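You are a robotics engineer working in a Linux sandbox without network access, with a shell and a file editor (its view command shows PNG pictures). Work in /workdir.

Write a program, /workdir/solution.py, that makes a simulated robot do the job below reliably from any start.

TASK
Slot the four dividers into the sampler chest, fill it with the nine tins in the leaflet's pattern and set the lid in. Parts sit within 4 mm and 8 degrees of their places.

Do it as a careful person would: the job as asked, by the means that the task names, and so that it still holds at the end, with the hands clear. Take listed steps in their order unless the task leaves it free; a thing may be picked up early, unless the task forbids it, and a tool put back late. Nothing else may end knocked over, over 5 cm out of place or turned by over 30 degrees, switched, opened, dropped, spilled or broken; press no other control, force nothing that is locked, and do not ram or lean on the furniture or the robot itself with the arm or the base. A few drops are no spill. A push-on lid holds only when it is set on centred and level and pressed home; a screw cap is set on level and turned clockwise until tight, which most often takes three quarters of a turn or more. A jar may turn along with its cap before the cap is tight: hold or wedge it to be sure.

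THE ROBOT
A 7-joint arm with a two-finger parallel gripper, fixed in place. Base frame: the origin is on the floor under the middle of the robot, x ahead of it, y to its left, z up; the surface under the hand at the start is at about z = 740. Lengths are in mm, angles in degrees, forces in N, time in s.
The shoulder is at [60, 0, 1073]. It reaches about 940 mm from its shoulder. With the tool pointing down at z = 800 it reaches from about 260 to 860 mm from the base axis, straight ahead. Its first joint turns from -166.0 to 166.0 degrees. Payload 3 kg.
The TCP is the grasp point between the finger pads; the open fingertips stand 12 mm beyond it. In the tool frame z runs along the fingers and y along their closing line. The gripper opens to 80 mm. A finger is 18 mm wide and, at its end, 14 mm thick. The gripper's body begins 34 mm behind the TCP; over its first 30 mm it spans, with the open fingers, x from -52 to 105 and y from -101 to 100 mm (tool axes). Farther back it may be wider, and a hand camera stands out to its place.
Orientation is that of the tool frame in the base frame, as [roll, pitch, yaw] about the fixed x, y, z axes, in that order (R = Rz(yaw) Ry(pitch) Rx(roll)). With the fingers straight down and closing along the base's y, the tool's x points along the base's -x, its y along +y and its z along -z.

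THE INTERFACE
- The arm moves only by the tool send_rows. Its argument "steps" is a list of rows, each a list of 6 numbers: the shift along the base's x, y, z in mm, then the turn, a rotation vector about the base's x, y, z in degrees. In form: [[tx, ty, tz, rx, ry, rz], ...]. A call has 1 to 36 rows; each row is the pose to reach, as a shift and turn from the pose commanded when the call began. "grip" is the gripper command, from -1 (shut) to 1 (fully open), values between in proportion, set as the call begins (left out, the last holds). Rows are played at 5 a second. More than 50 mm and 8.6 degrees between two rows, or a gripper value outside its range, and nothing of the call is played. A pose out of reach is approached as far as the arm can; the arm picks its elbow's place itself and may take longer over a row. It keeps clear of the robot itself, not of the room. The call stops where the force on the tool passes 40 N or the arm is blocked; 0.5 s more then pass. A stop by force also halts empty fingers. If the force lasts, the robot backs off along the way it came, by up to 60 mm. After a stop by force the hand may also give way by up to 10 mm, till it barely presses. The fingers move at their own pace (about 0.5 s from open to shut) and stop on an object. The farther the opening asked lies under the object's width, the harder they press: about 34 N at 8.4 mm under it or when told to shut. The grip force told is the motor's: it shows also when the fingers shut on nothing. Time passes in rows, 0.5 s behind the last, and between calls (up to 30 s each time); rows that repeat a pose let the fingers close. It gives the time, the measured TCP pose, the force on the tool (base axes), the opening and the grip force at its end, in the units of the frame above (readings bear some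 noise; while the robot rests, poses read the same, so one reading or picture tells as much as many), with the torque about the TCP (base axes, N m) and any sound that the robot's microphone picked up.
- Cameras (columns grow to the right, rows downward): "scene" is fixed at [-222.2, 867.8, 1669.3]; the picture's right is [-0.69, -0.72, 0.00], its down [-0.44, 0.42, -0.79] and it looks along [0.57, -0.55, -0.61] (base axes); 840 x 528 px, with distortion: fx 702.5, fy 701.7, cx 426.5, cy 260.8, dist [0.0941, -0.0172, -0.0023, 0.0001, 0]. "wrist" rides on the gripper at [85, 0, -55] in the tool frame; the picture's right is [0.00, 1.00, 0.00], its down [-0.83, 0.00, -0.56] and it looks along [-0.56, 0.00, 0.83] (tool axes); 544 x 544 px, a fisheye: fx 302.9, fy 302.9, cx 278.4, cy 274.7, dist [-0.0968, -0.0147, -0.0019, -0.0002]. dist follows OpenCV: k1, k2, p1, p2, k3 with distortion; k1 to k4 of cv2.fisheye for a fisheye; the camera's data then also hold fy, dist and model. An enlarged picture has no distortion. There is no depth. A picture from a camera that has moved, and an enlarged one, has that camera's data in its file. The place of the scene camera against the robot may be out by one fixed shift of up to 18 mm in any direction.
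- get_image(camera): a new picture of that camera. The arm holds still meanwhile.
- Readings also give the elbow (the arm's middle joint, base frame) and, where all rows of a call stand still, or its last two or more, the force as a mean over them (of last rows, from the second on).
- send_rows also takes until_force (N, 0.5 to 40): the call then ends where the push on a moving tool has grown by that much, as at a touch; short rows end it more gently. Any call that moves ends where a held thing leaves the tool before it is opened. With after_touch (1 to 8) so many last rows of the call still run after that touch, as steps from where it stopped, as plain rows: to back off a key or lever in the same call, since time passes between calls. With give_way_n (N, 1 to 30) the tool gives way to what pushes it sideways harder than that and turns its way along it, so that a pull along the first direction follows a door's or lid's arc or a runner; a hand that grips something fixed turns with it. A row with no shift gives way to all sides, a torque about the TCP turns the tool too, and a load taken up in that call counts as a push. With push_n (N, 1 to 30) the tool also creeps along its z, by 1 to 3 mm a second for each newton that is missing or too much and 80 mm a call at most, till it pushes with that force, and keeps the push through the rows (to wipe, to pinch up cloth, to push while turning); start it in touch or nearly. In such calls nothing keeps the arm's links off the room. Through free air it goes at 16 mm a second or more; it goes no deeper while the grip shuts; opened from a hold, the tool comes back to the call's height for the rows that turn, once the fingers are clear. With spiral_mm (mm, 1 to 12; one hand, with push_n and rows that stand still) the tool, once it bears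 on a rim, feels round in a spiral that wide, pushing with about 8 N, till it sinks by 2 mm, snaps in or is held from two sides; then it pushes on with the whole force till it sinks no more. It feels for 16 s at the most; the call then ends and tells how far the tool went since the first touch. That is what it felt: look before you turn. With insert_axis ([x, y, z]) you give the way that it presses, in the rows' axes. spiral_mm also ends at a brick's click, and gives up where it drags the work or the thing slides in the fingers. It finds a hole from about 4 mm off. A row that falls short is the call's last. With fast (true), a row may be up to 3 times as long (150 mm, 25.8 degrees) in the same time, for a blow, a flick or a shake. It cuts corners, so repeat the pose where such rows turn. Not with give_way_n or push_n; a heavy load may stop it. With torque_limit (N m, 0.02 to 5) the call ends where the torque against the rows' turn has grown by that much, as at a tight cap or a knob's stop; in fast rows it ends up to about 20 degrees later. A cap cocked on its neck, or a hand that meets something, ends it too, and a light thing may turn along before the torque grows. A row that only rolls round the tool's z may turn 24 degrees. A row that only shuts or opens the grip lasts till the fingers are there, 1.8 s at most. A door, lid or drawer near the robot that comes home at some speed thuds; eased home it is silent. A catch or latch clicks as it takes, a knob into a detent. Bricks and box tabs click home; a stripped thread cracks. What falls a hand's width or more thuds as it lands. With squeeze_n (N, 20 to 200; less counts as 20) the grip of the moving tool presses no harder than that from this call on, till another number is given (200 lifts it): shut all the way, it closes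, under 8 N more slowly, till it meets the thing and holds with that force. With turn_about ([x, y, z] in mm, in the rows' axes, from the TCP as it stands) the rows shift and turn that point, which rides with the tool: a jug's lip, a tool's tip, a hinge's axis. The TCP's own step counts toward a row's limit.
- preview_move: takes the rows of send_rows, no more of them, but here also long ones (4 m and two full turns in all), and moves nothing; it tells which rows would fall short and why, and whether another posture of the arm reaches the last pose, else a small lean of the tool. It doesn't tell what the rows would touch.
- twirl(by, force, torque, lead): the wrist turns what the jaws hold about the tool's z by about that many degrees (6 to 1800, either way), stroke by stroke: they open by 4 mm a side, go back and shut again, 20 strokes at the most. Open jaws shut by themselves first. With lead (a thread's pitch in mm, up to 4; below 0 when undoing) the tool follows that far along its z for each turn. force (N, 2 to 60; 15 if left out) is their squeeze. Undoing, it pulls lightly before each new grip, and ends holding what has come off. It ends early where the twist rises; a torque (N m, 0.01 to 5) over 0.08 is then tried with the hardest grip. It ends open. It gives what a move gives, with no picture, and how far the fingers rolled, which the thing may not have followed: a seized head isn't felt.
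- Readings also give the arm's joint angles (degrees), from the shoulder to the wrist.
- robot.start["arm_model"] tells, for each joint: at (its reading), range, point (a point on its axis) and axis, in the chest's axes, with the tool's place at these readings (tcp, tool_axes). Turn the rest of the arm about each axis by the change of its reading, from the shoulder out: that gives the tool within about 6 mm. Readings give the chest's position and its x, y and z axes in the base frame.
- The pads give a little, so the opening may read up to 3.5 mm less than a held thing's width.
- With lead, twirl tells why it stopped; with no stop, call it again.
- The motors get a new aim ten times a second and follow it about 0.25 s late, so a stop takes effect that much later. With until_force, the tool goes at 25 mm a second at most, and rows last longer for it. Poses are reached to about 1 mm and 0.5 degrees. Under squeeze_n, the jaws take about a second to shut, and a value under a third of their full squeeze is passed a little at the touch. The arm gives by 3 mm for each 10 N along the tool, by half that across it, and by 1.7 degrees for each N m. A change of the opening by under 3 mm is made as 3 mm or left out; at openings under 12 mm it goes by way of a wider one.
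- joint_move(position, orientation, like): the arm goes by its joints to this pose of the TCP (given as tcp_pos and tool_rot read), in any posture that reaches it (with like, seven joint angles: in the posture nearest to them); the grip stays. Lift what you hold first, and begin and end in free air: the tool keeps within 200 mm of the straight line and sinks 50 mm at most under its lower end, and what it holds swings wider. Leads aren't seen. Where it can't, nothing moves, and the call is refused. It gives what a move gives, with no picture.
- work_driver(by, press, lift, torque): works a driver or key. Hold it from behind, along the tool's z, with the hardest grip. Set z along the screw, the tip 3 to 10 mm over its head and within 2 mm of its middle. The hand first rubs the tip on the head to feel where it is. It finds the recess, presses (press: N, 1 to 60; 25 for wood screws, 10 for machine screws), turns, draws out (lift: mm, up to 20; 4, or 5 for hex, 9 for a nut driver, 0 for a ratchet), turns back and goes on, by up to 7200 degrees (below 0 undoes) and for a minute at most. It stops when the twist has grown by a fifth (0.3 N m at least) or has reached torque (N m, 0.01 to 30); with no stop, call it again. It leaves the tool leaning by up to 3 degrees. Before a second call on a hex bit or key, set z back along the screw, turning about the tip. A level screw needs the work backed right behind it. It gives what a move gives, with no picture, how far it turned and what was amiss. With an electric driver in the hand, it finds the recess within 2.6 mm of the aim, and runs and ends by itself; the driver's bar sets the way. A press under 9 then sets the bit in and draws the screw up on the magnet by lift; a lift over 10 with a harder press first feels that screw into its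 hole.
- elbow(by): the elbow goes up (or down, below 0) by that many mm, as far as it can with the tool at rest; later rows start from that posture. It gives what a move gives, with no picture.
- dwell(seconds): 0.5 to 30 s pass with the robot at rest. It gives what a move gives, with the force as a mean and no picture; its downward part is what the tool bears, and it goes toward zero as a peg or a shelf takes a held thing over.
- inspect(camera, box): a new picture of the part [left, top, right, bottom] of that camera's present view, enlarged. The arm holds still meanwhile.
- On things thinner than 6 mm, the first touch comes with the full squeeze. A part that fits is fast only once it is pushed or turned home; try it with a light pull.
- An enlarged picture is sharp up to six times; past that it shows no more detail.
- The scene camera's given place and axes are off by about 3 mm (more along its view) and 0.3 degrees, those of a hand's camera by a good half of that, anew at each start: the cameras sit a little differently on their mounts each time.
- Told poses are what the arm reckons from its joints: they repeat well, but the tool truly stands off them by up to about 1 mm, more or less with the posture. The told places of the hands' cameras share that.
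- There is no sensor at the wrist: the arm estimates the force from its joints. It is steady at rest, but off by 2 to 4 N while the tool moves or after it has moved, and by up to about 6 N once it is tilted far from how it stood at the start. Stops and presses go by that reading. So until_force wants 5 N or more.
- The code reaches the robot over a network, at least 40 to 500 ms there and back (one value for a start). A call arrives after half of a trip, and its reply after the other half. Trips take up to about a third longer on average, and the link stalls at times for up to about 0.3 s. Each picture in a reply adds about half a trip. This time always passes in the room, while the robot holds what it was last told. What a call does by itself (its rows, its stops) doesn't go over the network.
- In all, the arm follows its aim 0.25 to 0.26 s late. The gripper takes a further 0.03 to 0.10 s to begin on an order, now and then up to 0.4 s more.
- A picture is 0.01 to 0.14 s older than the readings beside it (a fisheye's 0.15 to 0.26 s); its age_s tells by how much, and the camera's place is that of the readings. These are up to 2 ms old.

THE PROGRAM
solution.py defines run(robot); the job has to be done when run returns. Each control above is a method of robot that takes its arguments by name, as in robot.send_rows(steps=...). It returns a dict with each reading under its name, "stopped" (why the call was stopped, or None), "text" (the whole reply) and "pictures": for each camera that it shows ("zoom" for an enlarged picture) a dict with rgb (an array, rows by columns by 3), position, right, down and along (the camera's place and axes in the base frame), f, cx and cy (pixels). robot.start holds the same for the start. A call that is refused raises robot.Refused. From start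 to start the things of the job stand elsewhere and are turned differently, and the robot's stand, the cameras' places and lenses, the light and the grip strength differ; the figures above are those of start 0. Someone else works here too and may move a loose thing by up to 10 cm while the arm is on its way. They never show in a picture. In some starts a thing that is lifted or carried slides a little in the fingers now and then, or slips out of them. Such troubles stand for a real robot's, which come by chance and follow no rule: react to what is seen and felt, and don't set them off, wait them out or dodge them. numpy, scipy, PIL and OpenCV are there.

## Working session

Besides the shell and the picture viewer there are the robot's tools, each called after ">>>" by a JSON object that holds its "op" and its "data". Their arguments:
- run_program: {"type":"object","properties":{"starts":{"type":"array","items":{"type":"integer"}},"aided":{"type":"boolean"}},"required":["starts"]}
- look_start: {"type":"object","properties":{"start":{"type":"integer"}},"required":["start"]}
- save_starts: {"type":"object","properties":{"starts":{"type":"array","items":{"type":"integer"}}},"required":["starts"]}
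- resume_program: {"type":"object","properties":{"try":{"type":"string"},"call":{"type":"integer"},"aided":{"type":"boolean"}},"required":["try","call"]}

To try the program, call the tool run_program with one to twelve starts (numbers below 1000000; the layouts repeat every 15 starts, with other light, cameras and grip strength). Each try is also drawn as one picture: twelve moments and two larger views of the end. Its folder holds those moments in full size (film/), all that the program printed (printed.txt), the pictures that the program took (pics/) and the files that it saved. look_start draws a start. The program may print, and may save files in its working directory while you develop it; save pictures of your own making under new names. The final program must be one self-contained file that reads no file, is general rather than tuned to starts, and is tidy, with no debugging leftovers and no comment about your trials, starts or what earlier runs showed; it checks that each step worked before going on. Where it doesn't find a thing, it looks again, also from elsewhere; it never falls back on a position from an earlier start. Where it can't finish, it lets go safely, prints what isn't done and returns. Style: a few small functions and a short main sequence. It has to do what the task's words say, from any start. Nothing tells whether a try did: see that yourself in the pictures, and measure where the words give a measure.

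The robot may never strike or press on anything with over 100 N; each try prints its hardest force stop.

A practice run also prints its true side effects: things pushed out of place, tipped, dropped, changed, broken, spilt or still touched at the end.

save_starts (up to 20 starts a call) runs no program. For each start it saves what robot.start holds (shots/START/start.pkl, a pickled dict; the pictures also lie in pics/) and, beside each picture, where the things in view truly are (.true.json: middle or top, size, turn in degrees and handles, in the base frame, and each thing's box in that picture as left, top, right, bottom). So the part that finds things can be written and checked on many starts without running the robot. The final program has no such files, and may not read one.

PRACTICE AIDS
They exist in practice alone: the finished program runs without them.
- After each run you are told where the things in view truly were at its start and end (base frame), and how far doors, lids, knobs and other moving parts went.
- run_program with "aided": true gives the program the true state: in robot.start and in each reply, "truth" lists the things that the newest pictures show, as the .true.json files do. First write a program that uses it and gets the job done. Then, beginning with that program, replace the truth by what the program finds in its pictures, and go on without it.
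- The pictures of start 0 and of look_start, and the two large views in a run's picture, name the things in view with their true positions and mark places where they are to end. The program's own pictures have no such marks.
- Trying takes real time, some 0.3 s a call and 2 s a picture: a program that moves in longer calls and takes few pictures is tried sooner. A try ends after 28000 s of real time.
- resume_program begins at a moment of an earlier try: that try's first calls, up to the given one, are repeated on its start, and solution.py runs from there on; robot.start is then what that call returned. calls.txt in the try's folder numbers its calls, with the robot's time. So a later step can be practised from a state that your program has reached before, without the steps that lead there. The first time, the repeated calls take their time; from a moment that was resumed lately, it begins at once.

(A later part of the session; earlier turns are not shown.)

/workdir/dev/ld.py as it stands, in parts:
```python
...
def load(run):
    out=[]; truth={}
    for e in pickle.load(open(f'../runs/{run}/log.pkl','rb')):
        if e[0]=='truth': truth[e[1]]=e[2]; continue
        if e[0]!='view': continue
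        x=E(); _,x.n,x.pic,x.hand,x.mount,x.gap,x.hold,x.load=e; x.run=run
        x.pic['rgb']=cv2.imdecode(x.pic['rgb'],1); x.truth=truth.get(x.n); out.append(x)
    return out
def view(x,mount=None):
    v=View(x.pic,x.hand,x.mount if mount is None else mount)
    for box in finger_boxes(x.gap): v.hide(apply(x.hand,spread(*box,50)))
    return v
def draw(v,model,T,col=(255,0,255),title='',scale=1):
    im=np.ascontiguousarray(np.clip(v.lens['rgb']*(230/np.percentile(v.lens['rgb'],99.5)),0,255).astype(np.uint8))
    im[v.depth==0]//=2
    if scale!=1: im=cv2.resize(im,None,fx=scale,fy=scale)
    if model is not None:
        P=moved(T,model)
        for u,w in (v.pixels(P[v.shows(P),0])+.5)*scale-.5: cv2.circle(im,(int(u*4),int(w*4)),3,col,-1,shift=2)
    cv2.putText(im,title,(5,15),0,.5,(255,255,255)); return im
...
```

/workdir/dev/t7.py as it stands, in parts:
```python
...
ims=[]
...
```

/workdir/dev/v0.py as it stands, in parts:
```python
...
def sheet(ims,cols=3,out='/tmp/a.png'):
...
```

```bash
cd /workdir/dev; python3 ev.py 015_start78 015_start80 015_start81 | grep -v install | cut -c1-170; cp /tmp/a.png /tmp/b.png;  python3 ev.py 015_start79 015_start76 -n15 | cut -c1-190; python3 - <<'EOF'
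import shutil; shutil.copy('/tmp/a.png','/tmp/c.png')
EOF
python3 ev.py 015_start77 -n1 | cut -c1-190
```

```text
===== 015_start78
#23 INJECT [246 608 840 -24 0 -0 ]
#26 track_chest MISHAP it left the fingers | 
#26 lower_into MISHAP it left the fingers | 
#43 FOUND long divider s0.87 l1.74 c [296. 622. 752.] tilt 91 | err [ 0.1  0.1 -0.5] tilt 92
#43 pick cost 27 w52 open 78 hold [-76 -11 26 158 0 -90 ] entry [232 660 772 152 14 16 ] to [439 362 825 45 90 -8 ]
#48 pick_up MISHAP the fingers shut to 0.0 mm | -> [232.7, 661.0, 773.3] [163.5, -14.1, -22.9] F [1.7, -0.2, 3.5] gap 77.9 J [-34 76 -61] 
#66 FOUND long divider s0.88 l1.80 c [287. 597. 752.] tilt 90 | err [-0.2 -0.2 -0.9] tilt 90
#66 pick cost 47 w52 open 78 hold [ 56 -12 26 142 0 -90 ] entry [340 576 757 144 31 1] to [652 136 741 180 0 -90 ]
#92 FOUND long divider s0.87 l1.90 c [647. 109. 742.] tilt 90 | err [ 0.  -0.4  0.5] tilt 90
#92 pick cost 23 w52 open 70 hold [ 56 11 26 -30 0 -90 ] entry [703 107 753 -1 30 -0 ] to [ 439 364 825 -135 -90 8 ]
#118 FOUND long divider s0.59 l0.28 c [458. 381. 825.] tilt 90 | err [-0.3 -0.1 -1.4] tilt 90
#118 pick cost 5 w3 open 21 hold [-56 0 46 180 45 0 ] entry [ 465 402 879 -135 -45 10] to [433 487 745 -44 0 0 ]
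#187 pick cost 1 w25 open 43 hold [ 0 0 23 90 12 0 ] entry [ 294 747 763 -128 12 0 ] to [416 469 806 -44 0 0 ]
#191 INJECT [293 747 819 141 0 0 ]
#194 pick_up MISHAP it left the fingers | 
#211 FOUND lid s0.99 l2.86 c [294. 747. 755.] tilt 0 | err [0.1 0.5 0. ] tilt 0
#213 pick cost 1 w25 open 43 hold [ 0 0 23 -90 12 0 ] entry [ 294 747 763 -128 12 -0 ] to [417 469 806 135 0 0 ]
===== 015_start80
#57 INJECT [339 494 845 -49 0 -0 ]
#60 track_chest MISHAP it left the fingers | 
#60 lower_into MISHAP it left the fingers | 
#77 FOUND short divider s0.88 l1.76 c [321. 503. 742.] tilt 90 | err [0.5 0.8 0.5] tilt 90
#77 pick cost 42 w52 open 70 hold [46 -9 26 0 0 90 ] entry [296 542 750 120 -0 0 ] to [666 -42 741 -90 0 -90 ]
#103 FOUND short divider s0.92 l2.08 c [693. -42. 742.] tilt 90 | err [0.4 0.7 0.5] tilt 90
#103 pick cost 25 w52 open 70 hold [ 0 -11 26 -158 0 -90 ] entry [693 -42 753 89 -22 -0 ] to [ 451 468 811 -153 -90 -8 ]
#129 FOUND short divider s0.65 l0.19 c [477. 479. 811.] tilt 90 | err [ 0.9  0.2 -0.2] tilt 90
#129 pick cost 7 w3 open 21 hold [66 0 42 -0 52 0 ] entry [ 497 476 876 -153 -38 -10 ] to [485 395 745 116 0 0 ]
#164 pick cost 1 w25 open 43 hold [ 0 0 23 -0 12 0 ] entry [ 401 701 763 -171 12 0 ] to [510 408 806 26 0 0 ]
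#169 INJECT [419 677 836 174 -1 0 ]
#172 track_chest MISHAP it left the fingers | 
#172 lower_into MISHAP it left the fingers | 
#189 FOUND lid s0.89 l3.18 c [426. 671. 755.] tilt 0 | err [0.1 0.7 0. ] tilt 0
#191 pick cost 0 w25 open 43 hold [ 0 0 22 30 0 0] entry [426 669 762 19 0 0 ] to [510 408 806 25 0 0 ]
===== 015_start81
#23 INJECT [ 756 -192 836 -127 -0 -0 ]
#26 track_chest MISHAP it left the fingers | 
#26 lower_into MISHAP it left the fingers | 
#43 FOUND long divider s0.84 l0.63 c [ 757. -195.  788.] tilt 0 | err [-0.8 -0.6  0. ] tilt 1
#101 INJECT [ 652 -269 847 -131 0 0 ]
#104 track_chest MISHAP it left the fingers | 
#104 lower_into MISHAP it left the fingers | 
#121 FOUND short divider s0.86 l2.07 c [ 740. -295.  747.] tilt 90 | err [-0.6 -0.5  0.6] tilt 91
#121 pick cost 50 w52 open 70 hold [46 -9 26 0 0 90 ] entry [ 754 -250 755 71 -0 0 ] to [ 225 -670 741 -135 0 -90 ]
#147 FOUND short divider s0.88 l1.87 c [ 244. -688.  742.] tilt 90 | err [-1.1  0.1  0.5] tilt 90
#147 pick cost 32 w52 open 70 hold [ 0 11 26 -150 0 90 ] entry [ 243 -687 753 -135 30 0 ] to [ 567 -477 811 122 90 8 ]
#173 FOUND short divider s0.62 l0.17 c [ 553. -455.  811.] tilt 90 | err [-0.9  1.1  0. ] tilt 90
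#173 pick cost 14 w3 open 36 hold [-74 0 42 -0 -52 0 ] entry [ 553 -434 884 92 42 7] to [ 616 -407 745 32 0 0 ]
#191 pick cost 2 w25 open 43 hold [ 0 0 24 -0 30 0 ] entry [ 851 -278 764 136 30 0 ] to [ 600 -382 806 -57 0 0 ]
#196 INJECT [ 826 -297 837 114 -3 0]
#199 track_chest MISHAP it left the fingers | 
#199 lower_into MISHAP it left the fingers | 
#216 FOUND lid s0.88 l2.58 c [ 826. -297.  755.] tilt 0 | err [-0.6 -0.3  0. ] tilt 0
#218 pick cost 2 w25 open 43 hold [ 0 0 24 30 22 0 ] entry [ 825 -296 764 144 22 0 ] to [ 600 -384 806 -57 0 0 ]
===== 015_start79
#16 install long divider [ 0 23 5 -0 0 0 ]
#23 INJECT [152 679 834 -37 0 0 ]
#26 track_chest MISHAP it left the fingers | 
#26 lower_into MISHAP it left the fingers | 
#43 FOUND long divider s0.82 l1.34 c [128. 675. 764.] tilt 90 | err [0.8 1.6 0.5] tilt 90
#43 pick cost 24 w52 open 78 hold [-76 3 26 150 0 -90 ] entry [188 628 759 -21 30 -0 ] to [422 395 825 49 90 -8 ]
#69 FOUND long divider s0.56 l0.38 c [432. 409. 825.] tilt 90 | err [ 0.5  0.3 -0.3] tilt 90
#69 pick cost 5 w3 open 21 hold [-56 0 46 180 45 0 ] entry [ 435 434 879 -130 -44 14 ] to [406 520 745 -39 0 0 ]
#85 install long divider [ 0 -23 5 -0 0 0 ]
#87 locate MISHAP it is not where it stood | -> [93.8, 660.6, 851.8] [-179.8, -0.2, -36.8] F [1.2, 0.5, 0.4] gap 79.9 J [-33 49 -35] 
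#104 FOUND long divider s0.55 l0.14 c [ 37. 570. 774.] tilt 11 | err [-42.7 -66.    0.1] tilt 5
#110 INJECT [172 576 841 150 -0 -6]
#113 track_chest MISHAP it left the fingers | 
#113 lower_into MISHAP it left the fingers | 
#162 find_again MISHAP it is not to be found | -> [174.9, 604.0, 1089.6] [-179.9, -0.1, -169.2] F [0.8, -1.7, -0.2] gap 79.9 J [-2 67 70] 
#194 FOUND long divider s0.77 l0.37 c [226. 628. 778.] tilt 6 | err [ 0.7  0.1 -0.3] tilt 6
#210 install short divider [-28 0 5 90 0 0 ]
#212 locate MISHAP it is not where it stood | -> [71.9, 630.5, 851.7] [-179.7, 0.2, -36.7] F [-0.7, 0.3, 0.0] gap 79.9 J [-10 39 -47] 
#242 UNTANGLE
===== 015_start76
#20 install long divider [ 0 23 5 -0 0 0 ]
#37 install long divider [ 0 -23 5 -0 0 0 ]
#43 INJECT [203 700 832 -34 0 0 ]
#46 track_chest MISHAP it left the fingers | 
#46 lower_into MISHAP it left the fingers | 
#63 FOUND long divider s0.82 l1.79 c [226. 730. 764.] tilt 90 | err [-0.7 -0.3  0.5] tilt 90
#63 pick cost 50 w52 open 70 hold [ 56 -11 26 45 0 90 ] entry [273 698 775 -33 45 -0 ] to [548 708 825 31 -90 8 ]
#89 FOUND long divider s0.61 l0.31 c [523. 695. 826.] tilt 90 | err [ 0.  -0.8  1. ] tilt 90
#89 pick cost 31 w3 open 21 hold [80 0 26 -0 78 0 ] entry [530 681 904 31 -12 11] to [460 558 825 121 -90 8 ]
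#116 FOUND long divider s0.64 l0.35 c [476. 537. 826.] tilt 90 | err [-0.5  0.3 -0.1] tilt 90
#116 pick cost 17 w3 open 21 hold [56 0 47 -0 38 0 ] entry [494 524 881 121 -51 9] to [178 598 740 -33 0 -12 ]
#143 FOUND long divider s0.81 l1.19 c [175. 594. 755.] tilt 58 | err [-0.  -0.2  0.2] tilt 58
#159 FOUND long divider s0.78 l1.16 c [175. 594. 756.] tilt 57 | err [-0.3 -0.5  0.5] tilt 58
#159 pick cost 29 w3 open 36 hold [-76 0 61 180 12 0 ] entry [252 574 777 -32 12 -27] to [121 637 740 -32 -0 -12 ]
#186 FOUND long divider s0.91 l1.82 c [106. 616. 742.] tilt 90 | err [-1.  -0.1  0.5] tilt 90
#186 pick cost 66 w52 open 70 hold [ 76 10 26 -12 0 -90 ] entry [ 39 652 752 151 12 -0 ] to [727 139 741 -90 0 90 ]
#212 FOUND long divider s0.88 l2.12 c [701. 139. 742.] tilt 90 | err [ 0.2 -0.2  0.5] tilt 90
#212 pick cost 47 w52 open 70 hold [ -56 11 26 -158 0 90 ] entry [701 195 753 90 22 0 ] to [ 629 576 825 -149 90 8 ]
#238 FOUND long divider s0.77 l0.63 c [612. 553. 800.] tilt 90 | err [ 0.2 -0.7  0.1] tilt 90
#238 pick cost 29 w3 open 36 hold [-81 0 42 180 45 0 ] entry [566 594 855 72 -16 -39] to [241 756 740 146 0 -12 ]
#243 pick_up MISHAP it left the fingers | 
#260 FOUND long divider s0.81 l0.24 c [558. 606. 807.] tilt 91 | err [-0.5 -0.4  1. ] tilt 91
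#260 pick cost 36 w52 open 78 hold [ 81 0 26 -52 0 -90 ] entry [592 532 819 -48 43 -1] to [442 588 825 121 -90 8 ]
#266 set_down MISHAP something is in the way of putting it down | -> [465.5, 572.7, 926.9] [180.0, 29.9, -148.6] F [-1.5, 1.3, 1.0] gap 51.8 J [-4 13 33] stopped in row 22: TOUCH 
#288 FOUND long divider s0.78 l0.59 c [547. 514. 795.] tilt 90 | err [ 0.1 -0.5 -0.2] tilt 90
#288 pick cost 29 w52 open 70 hold [-81 0 26 112 0 -90] entry [513 567 844 121 29 -0] to [457 554 825 -58 90 -8 ]
#314 FOUND long divider s0.66 l0.34 c [473. 531. 826.] tilt 90 | err [ 0.1 -0.3  0.4] tilt 90
#314 pick cost 17 w3 open 21 hold [-56 0 47 180 38 0 ] entry [491 517 882 121 -52 8] to [269 738 740 147 -0 -12 ]
#341 FOUND long divider s0.76 l1.07 c [266. 733. 763.] tilt 36 | err [0.3 0.3 0.7] tilt 36
#341 pick cost 9 w3 open 36 hold [ 0 0 52 -0 0 0] entry [257 720 783 147 0 -5] to [541 593 745 31 0 0 ]
#361 install short divider [-28 0 5 90 0 0 ]
#368 INJECT [263 669 838 -40 0 0 ]
#371 track_chest MISHAP it left the fingers | 
#371 lower_into MISHAP it left the fingers | 
#388 FOUND short divider s0.89 l1.76 c [307. 688. 755.] tilt 114 | err [0.1 0.  0.1] tilt 115
#388 pick cost 57 w52 open 78 hold [ 0 -9 26 -180 0 -90] entry [308 688 763 125 -2 8] to [675 139 741 -90 0 -90 ]
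#393 pick_up MISHAP the fingers shut to 21.1 mm | -> [310.0, 691.8, 773.7] [172.6, 2.7, -54.4] F [1.0, -0.4, -0.4] gap 77.3 J [-19 57 -49] 
#411 FOUND short divider s0.91 l1.87 c [337. 712. 747.] tilt 90 | err [-0.1 -0.5  1.6] tilt 89
#411 pick cost 56 w52 open 70 hold [ 0 9 26 0 0 -90] entry [336 711 755 117 -0 -0 ] to [675 139 741 90 0 90 ]
#437 FOUND short divider s0.91 l1.80 c [702. 141. 742.] tilt 90 | err [0.3 0.2 0.5] tilt 90
#437 pick cost 37 w52 open 70 hold [ -46 12 26 -142 0 90 ] entry [702 94 753 -89 38 0 ] to [ 621 575 811 -150 90 8 ]
===== 015_start77
#16 install long divider [ 0 23 5 -0 0 0 ]
#23 INJECT [126 688 833 -50 -0 -0 ]
#26 track_chest MISHAP it left the fingers | 
#26 lower_into MISHAP it left the fingers | 
#43 FOUND long divider s0.81 l1.82 c [165. 710. 742.] tilt 90 | err [0.  0.8 0.5] tilt 90
```

View /tmp/c.png

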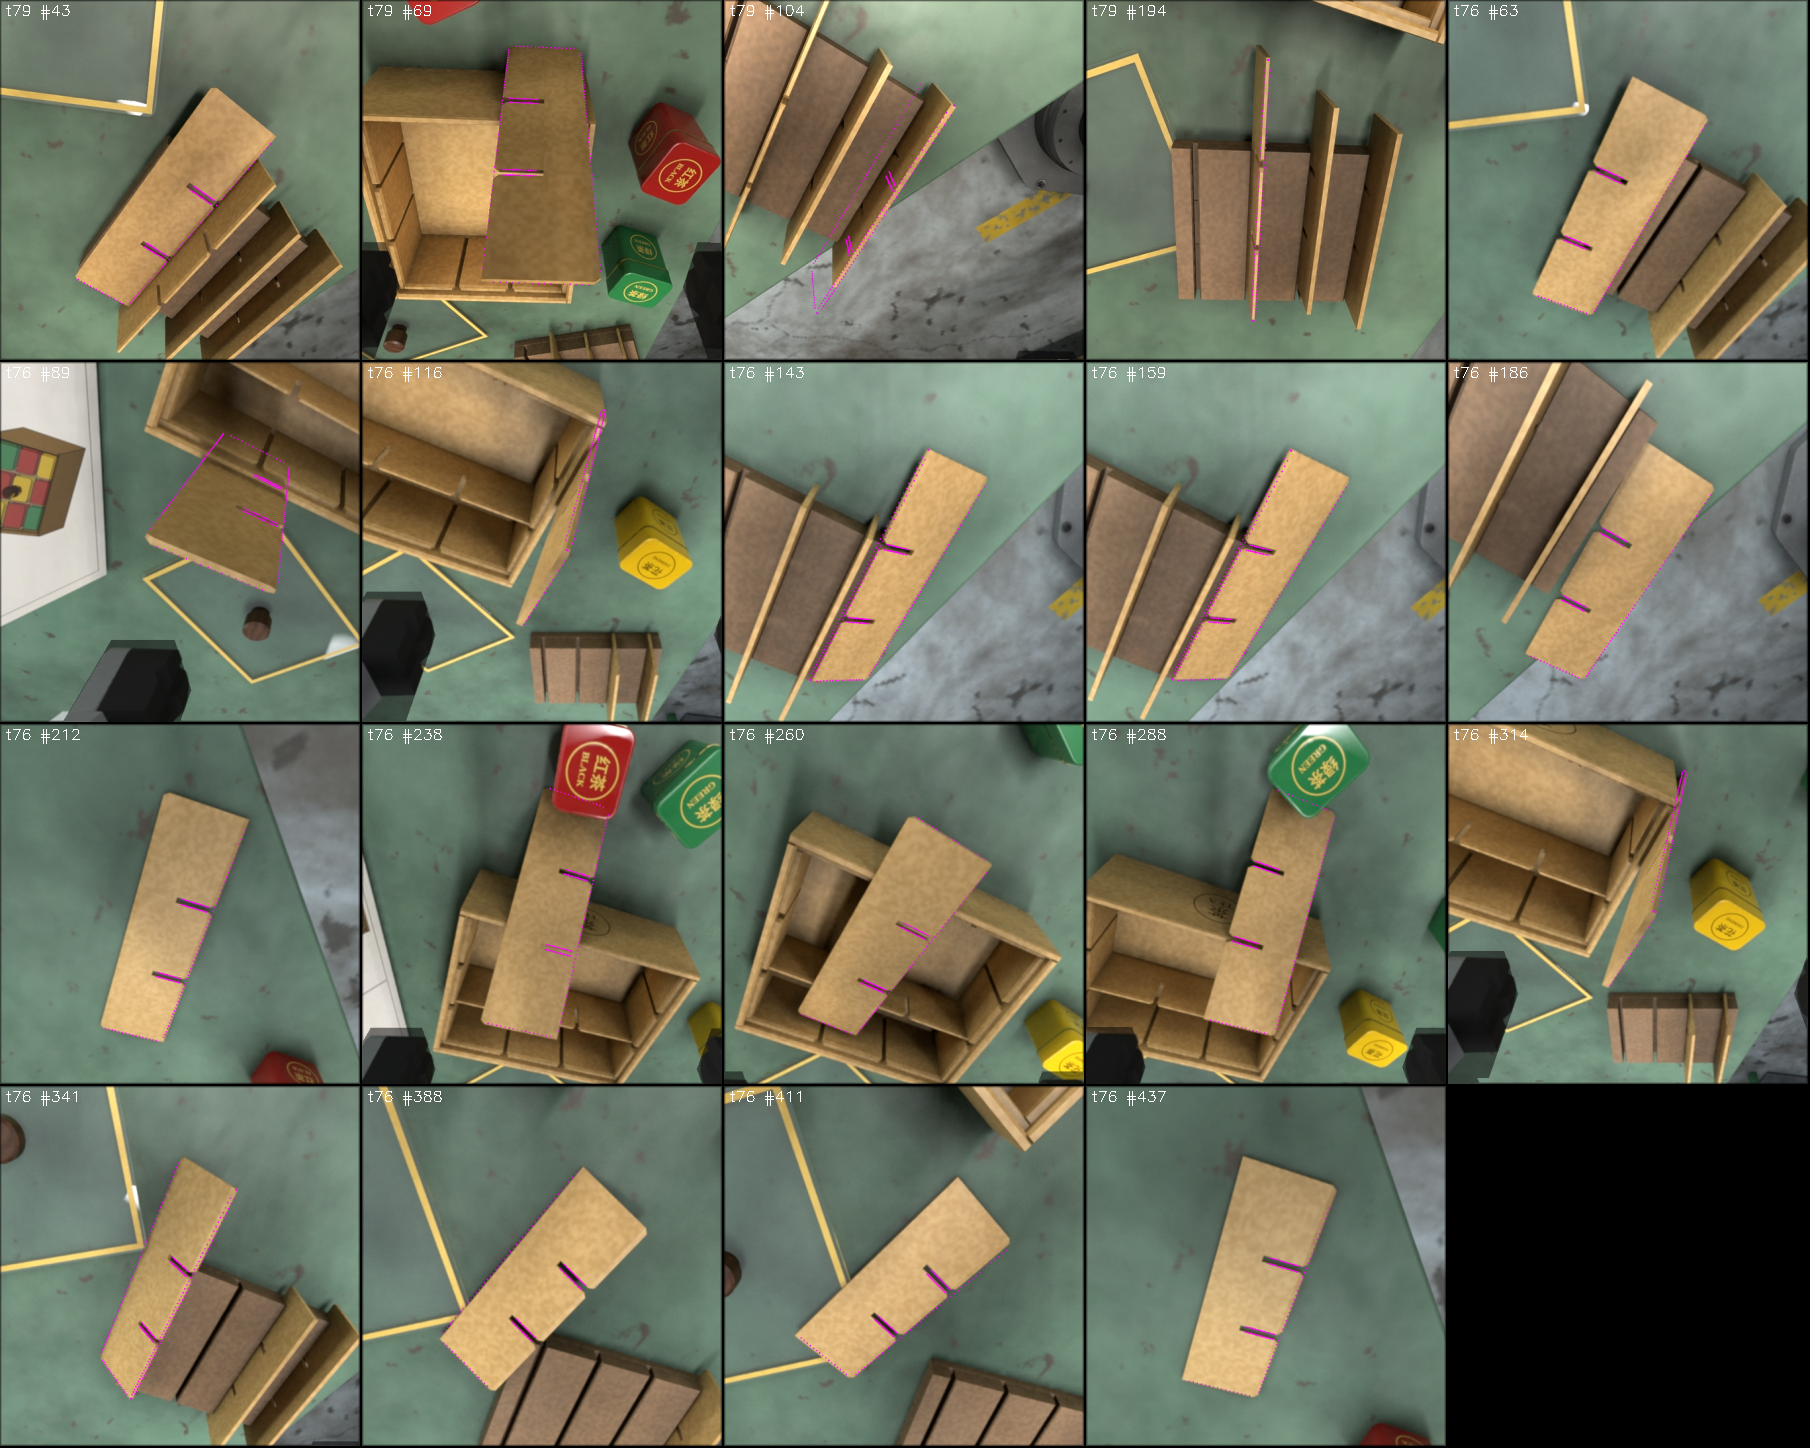

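```bash
cd /workdir; grep -B7 -A3 UNTANGLE runs/015_start79/trace.txt | sed 's/  */ /g' | cut -c1-220; sed -n '/^  #437 /,$p' runs/015_start76/trace.txt | grep "best_of\|pick_up\|find_again\|set_down\|    ->" | sed 's/  */ /g' | cut -c1-200 | head -50; cd dev; python3 - <<'EOF'
from ld import *
L=load('015_start76'); ims=[]
for x in L:
    if 446<x.n<472 or 570<x.n<590:
        print(x.n,[(t['centre'],t['tilt'],t['yaw']) for t in x.truth if 'short' in t['name'] and t['centre'][0]>300 or t['name']=='sampler chest'])
        ims.append(cv2.resize(draw(view(x),None,None,title=str(x.n)),(400,400)))
sheet(ims[:10],5)
EOF
```

```text
 fit = [ 71.98 630.11 747.93 -39.46 0.4 1.15] 0.08
 best_of 8 = [-217.9 322.9 791.67 113.98 -18.08 -15.01] 0.12 0.89
 #238 t504.7 16rows {'grip': 1} -> [-234.6, 350.4, 1029.8] [-180.0, 0.2, 111.6] F [-1.1, -1.2, 1.4] gap 79.9 J [ -47 72 -125] 
 #239 inspect [216, 122, 310, 315]
 #240 t508.1 12rows {'grip': 1} -> [-186.7, 334.0, 1030.1] [-179.8, 0.0, 31.9] F [0.3, -0.1, 0.2] gap 79.9 J [-53 78 -43] 
 #241 inspect [182, 181, 384, 287]
 #242 t512.3 13rows {'grip': 1} -> [-195.6, 289.7, 1030.2] [-179.9, 0.0, -39.1] F [0.0, -0.4, -0.4] gap 79.9 J [-70 109 45] [('out of reach, approached as far as the arm can', "row 11 (row 11: the arm would meet the robo
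UNTANGLE
 #243 t513.8 4rows {} -> [-195.3, 289.8, 1082.1] [-179.9, 0.0, -39.0] F [-0.1, -0.5, -1.7] gap 79.9 J [-64 112 46] 
 #245 t515.3 3rows {} -> [-195.2, 289.9, 1122.2] [-180.0, 0.0, -39.0] F [-1.3, -1.2, -0.3] gap 79.9 J [-60 114 46] 
 best_of 1 = [676.28 140.85 742.06 -86.5 2.8 -88.26] 0.91 1.79
 best_of 4 = [676.31 140.84 742.13 97.53 -6.83 88.63] 0.91 1.80
 -> short divider[676.3 140.84 741.5 97.53 -6.83 90. ]
pick_up short divider[676.3 140.84 741.5 97.53 -6.83 90. ] MOVE cost 37.8 w52 open 70 hold [ -46.62 12. 26. -142. 0. 90. ] entry [702.87 94.54 753.5 -89.31 38. 0. ] to [ 621.68 575.87 811.01 -150.12 9
set_down [ 621.68 575.87 811.01 -150.12 90. 8. ]
find_again short divider[ 621.68 575.87 811.01 -150.12 90. 8. ] [504.58 600.53 745. 119.88 0. 0. ] [179.46 666.79 748. -34.3 0. 0. ] [ 621.68 575.87 811.01 -150.12 90. 8. ]
 best_of 8 = [ 621.04 576.64 811.3 -150.03 89.63 10.61] 0.52 0.17
 best_of 1 = [ 619.93 577.09 811.38 -149.75 90.11 10.55] 0.60 0.20
 best_of 4 = [619.9 577.12 811.44 30.26 -90.14 -10.52] 0.59 0.24
 -> short divider[619.9 577.12 810.7 30.26 -90.14 -10.52]
pick_up short divider[619.9 577.12 810.7 30.26 -90.14 -10.52] MOVE cost 18.3 w3 open 36 hold [ 46.62 0. 62.35 180. -45. 0. ] entry [560.3 558.06 855.44 179.85 50.43 9.03] to [504.38 601.34 745. -60.19
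 pick_up MISHAP the fingers shut to 0.0 mm
find_again short divider[619.9 577.12 810.7 30.26 -90.14 -10.52] [504.38 601.34 745. 119.81 0. 0. ] [179.46 666.79 748. -34.3 0. 0. ] [619.9 577.12 810.7 30.26 -90.14 -10.52]
 best_of 8 = [ 608.11 494.15 768.14 -151.23 -109.26 63.62] 0.31 0.85
 best_of 1 = [ 608.5 494.14 768.73 -149.14 -108.75 57.35] 0.37 0.64
 best_of 4 = [658.84 503.38 756.73 30.17 -72.57 -55.91] 0.46 0.70
 -> short divider[658.84 503.38 756.73 30.17 -72.57 -55.91]
pick_up short divider[658.84 503.38 756.73 30.17 -72.57 -55.91] MOVE cost 38.1 w52 open 78 hold [ 46.62 3.61 26. -150. 0. -90. ] entry [626.69 537.09 783.04 -61.84 4.07 -1.36] to [621.06 577.07 811.01
set_down [621.06 577.07 811.01 30.03 -90. -8. ]
find_again short divider[621.06 577.07 811.01 30.03 -90. -8. ] [503.89 601.41 745. 120.03 0. 0. ] [179.46 666.79 748. -34.3 0. 0. ] [621.06 577.07 811.01 30.03 -90. -8. ]
 best_of 8 = [ 636.92 570.37 776.83 -134.54 66.06 79.63] 0.21 0.91
 best_of 1 = [ 637.25 570.06 776.65 -129.99 61.8 79.73] 0.18 0.77
 best_of 4 = [ 637.2 569.83 776.28 -126.77 58.88 79.29] 0.19 0.77
 best_of 8 = [ 644.16 571.34 768.13 -113.11 142.13 -85.67] 0.22 0.92
 best_of 1 = [ 643.87 571.85 768.57 -115.26 140.31 -85.73] 0.16 0.80
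 best_of 4 = [ 594.18 557.11 766.22 -117.32 -41.41 -86.12] 0.17 0.88
 best_of 8 = [951.51 528.98 843.66 91.21 120.46 45.73] 0.09 1.07
 best_of 1 = [952.9 530.14 845.11 90.85 122.14 46.11] 0.02 0.24
 best_of 4 = [ 953.71 530.98 846.58 -89.03 -122.9 -45.68] 0.05 0.82
 find_again MISHAP it is not to be found
find_again short divider[621.06 577.07 811.01 30.03 -90. -8. ] [503.98 602.05 745. 119.86 0. 0. ] [179.46 666.79 748. -34.3 0. 0. ] [621.06 577.07 811.01 30.03 -90. -8. ]
 best_of 8 = [593.39 559.14 759.12 72.56 32.5 81.42] 0.16 0.86
 best_of 1 = [593.51 559.96 759.84 74.1 29.88 81.63] 0.11 0.48
 best_of 4 = [ 644.68 570.95 768.06 -102.37 155.06 -81.3 ] 0.12 1.12
 best_of 8 = [ 645.22 545.67 777.5 -147.17 85.82 63.75] 0.44 0.94
 best_of 1 = [ 645.21 545.22 780.34 -146.08 85.24 60.28] 0.45 0.71
 best_of 4 = [644.86 544.41 783.85 32.28 -87.98 -54.71] 0.78 0.90
 -> short divider[644.86 544.41 782.5 32.28 -87.98 -54.71]
pick_up short divider[644.86 544.41 782.5 32.28 -87.98 -54.71] MOVE cost 29.3 w3 open 36 hold [ 73.11 0. 26. 180. -78. 0. ] entry [ 593.15 582.41 825.77 -148.83 10.72 24.72] to [476.68 515.58 811.01 -
 pick_up MISHAP it left the fingers
find_again short divider[629.33 568.25 893.14 31.02 -88.56 -24.24] [503.95 601.58 745. 119.86 0. 0. ] [179.46 666.79 748. -34.3 0. 0. ] [629.33 568.25 893.14 31.02 -88.56 -24.24]
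 best_of 8 = [ 603.49 598.13 808.11 -143.48 93.56 -74.32] 0.72 0.55
 best_of 1 = [ 603.98 598.46 807.86 -150.22 87.28 -74.35] 0.81 0.57
 best_of 4 = [ 604. 598.46 807.83 -150.63 86.9 -74.35] 0.81 0.57
 -> short divider[ 604. 598.46 807.83 -150.63 86.9 -74.35]
pick_up short divider[ 604. 598.46 807.83 -150.63 86.9 -74.35] MOVE cost 22.5 w52 open 70 hold [-66. 0. 26. 112. 0. -90.] entry [616.28 530.99 825.99 -57.64 52.37 -0.84] to [613.98 656.94 811.01 -59.8
set_down [613.98 656.94 811.01 -59.82 90. 8. ]
find_again short divider[613.98 656.94 811.01 -59.82 90. 8. ] [503.16 602.9 745. 120.18 0. 0. ] [179.46 666.79 748. -34.3 0. 0. ] [613.98 656.94 811.01 -59.82 90. 8. ]
 best_of 8 = [910.69 570.5 802.86 92.51 -51.12 18.07] 0.09 0.87
 best_of 1 = [911.58 572.42 803.01 93.78 -52.41 17.91] 0.06 -0.15
449 [([529.0, 615.0, 776.0], 0, -150.0), ([598.0, 564.0, 811.0], 90, 120.0)]
451 [([529.0, 615.0, 776.0], 0, -150.0), ([598.0, 564.0, 811.0], 90, 120.0)]
453 [([529.0, 615.0, 776.0], 0, -150.0), ([598.0, 564.0, 811.0], 90, 120.0)]
455 [([529.0, 615.0, 776.0], 0, -150.0), ([598.0, 564.0, 811.0], 90, 120.0)]
457 [([529.0, 615.0, 776.0], 0, -150.0), ([598.0, 564.0, 811.0], 90, 120.0)]
459 [([529.0, 615.0, 776.0], 0, -150.0), ([598.0, 564.0, 811.0], 90, 120.0)]
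461 [([529.0, 615.0, 776.0], 0, -150.0), ([598.0, 564.0, 811.0], 90, 120.0)]
463 [([529.0, 615.0, 776.0], 0, -150.0), ([598.0, 564.0, 811.0], 90, 120.0)]
572 [([529.0, 615.0, 776.0], 0, -150.0), ([622.0, 531.0, 783.0], 90, 120.0)]
574 [([529.0, 615.0, 776.0], 0, -150.0), ([622.0, 531.0, 783.0], 90, 120.0)]
576 [([529.0, 615.0, 776.0], 0, -150.0), ([622.0, 531.0, 783.0], 90, 120.0)]
584 [([528.0, 617.0, 776.0], 0, -150.0), ([582.0, 585.0, 808.0], 89, 122.0)]
586 [([528.0, 617.0, 776.0], 0, -150.0), ([582.0, 585.0, 808.0], 89, 122.0)]
588 [([528.0, 617.0, 776.0], 0, -150.0), ([582.0, 585.0, 808.0], 89, 122.0)]
```

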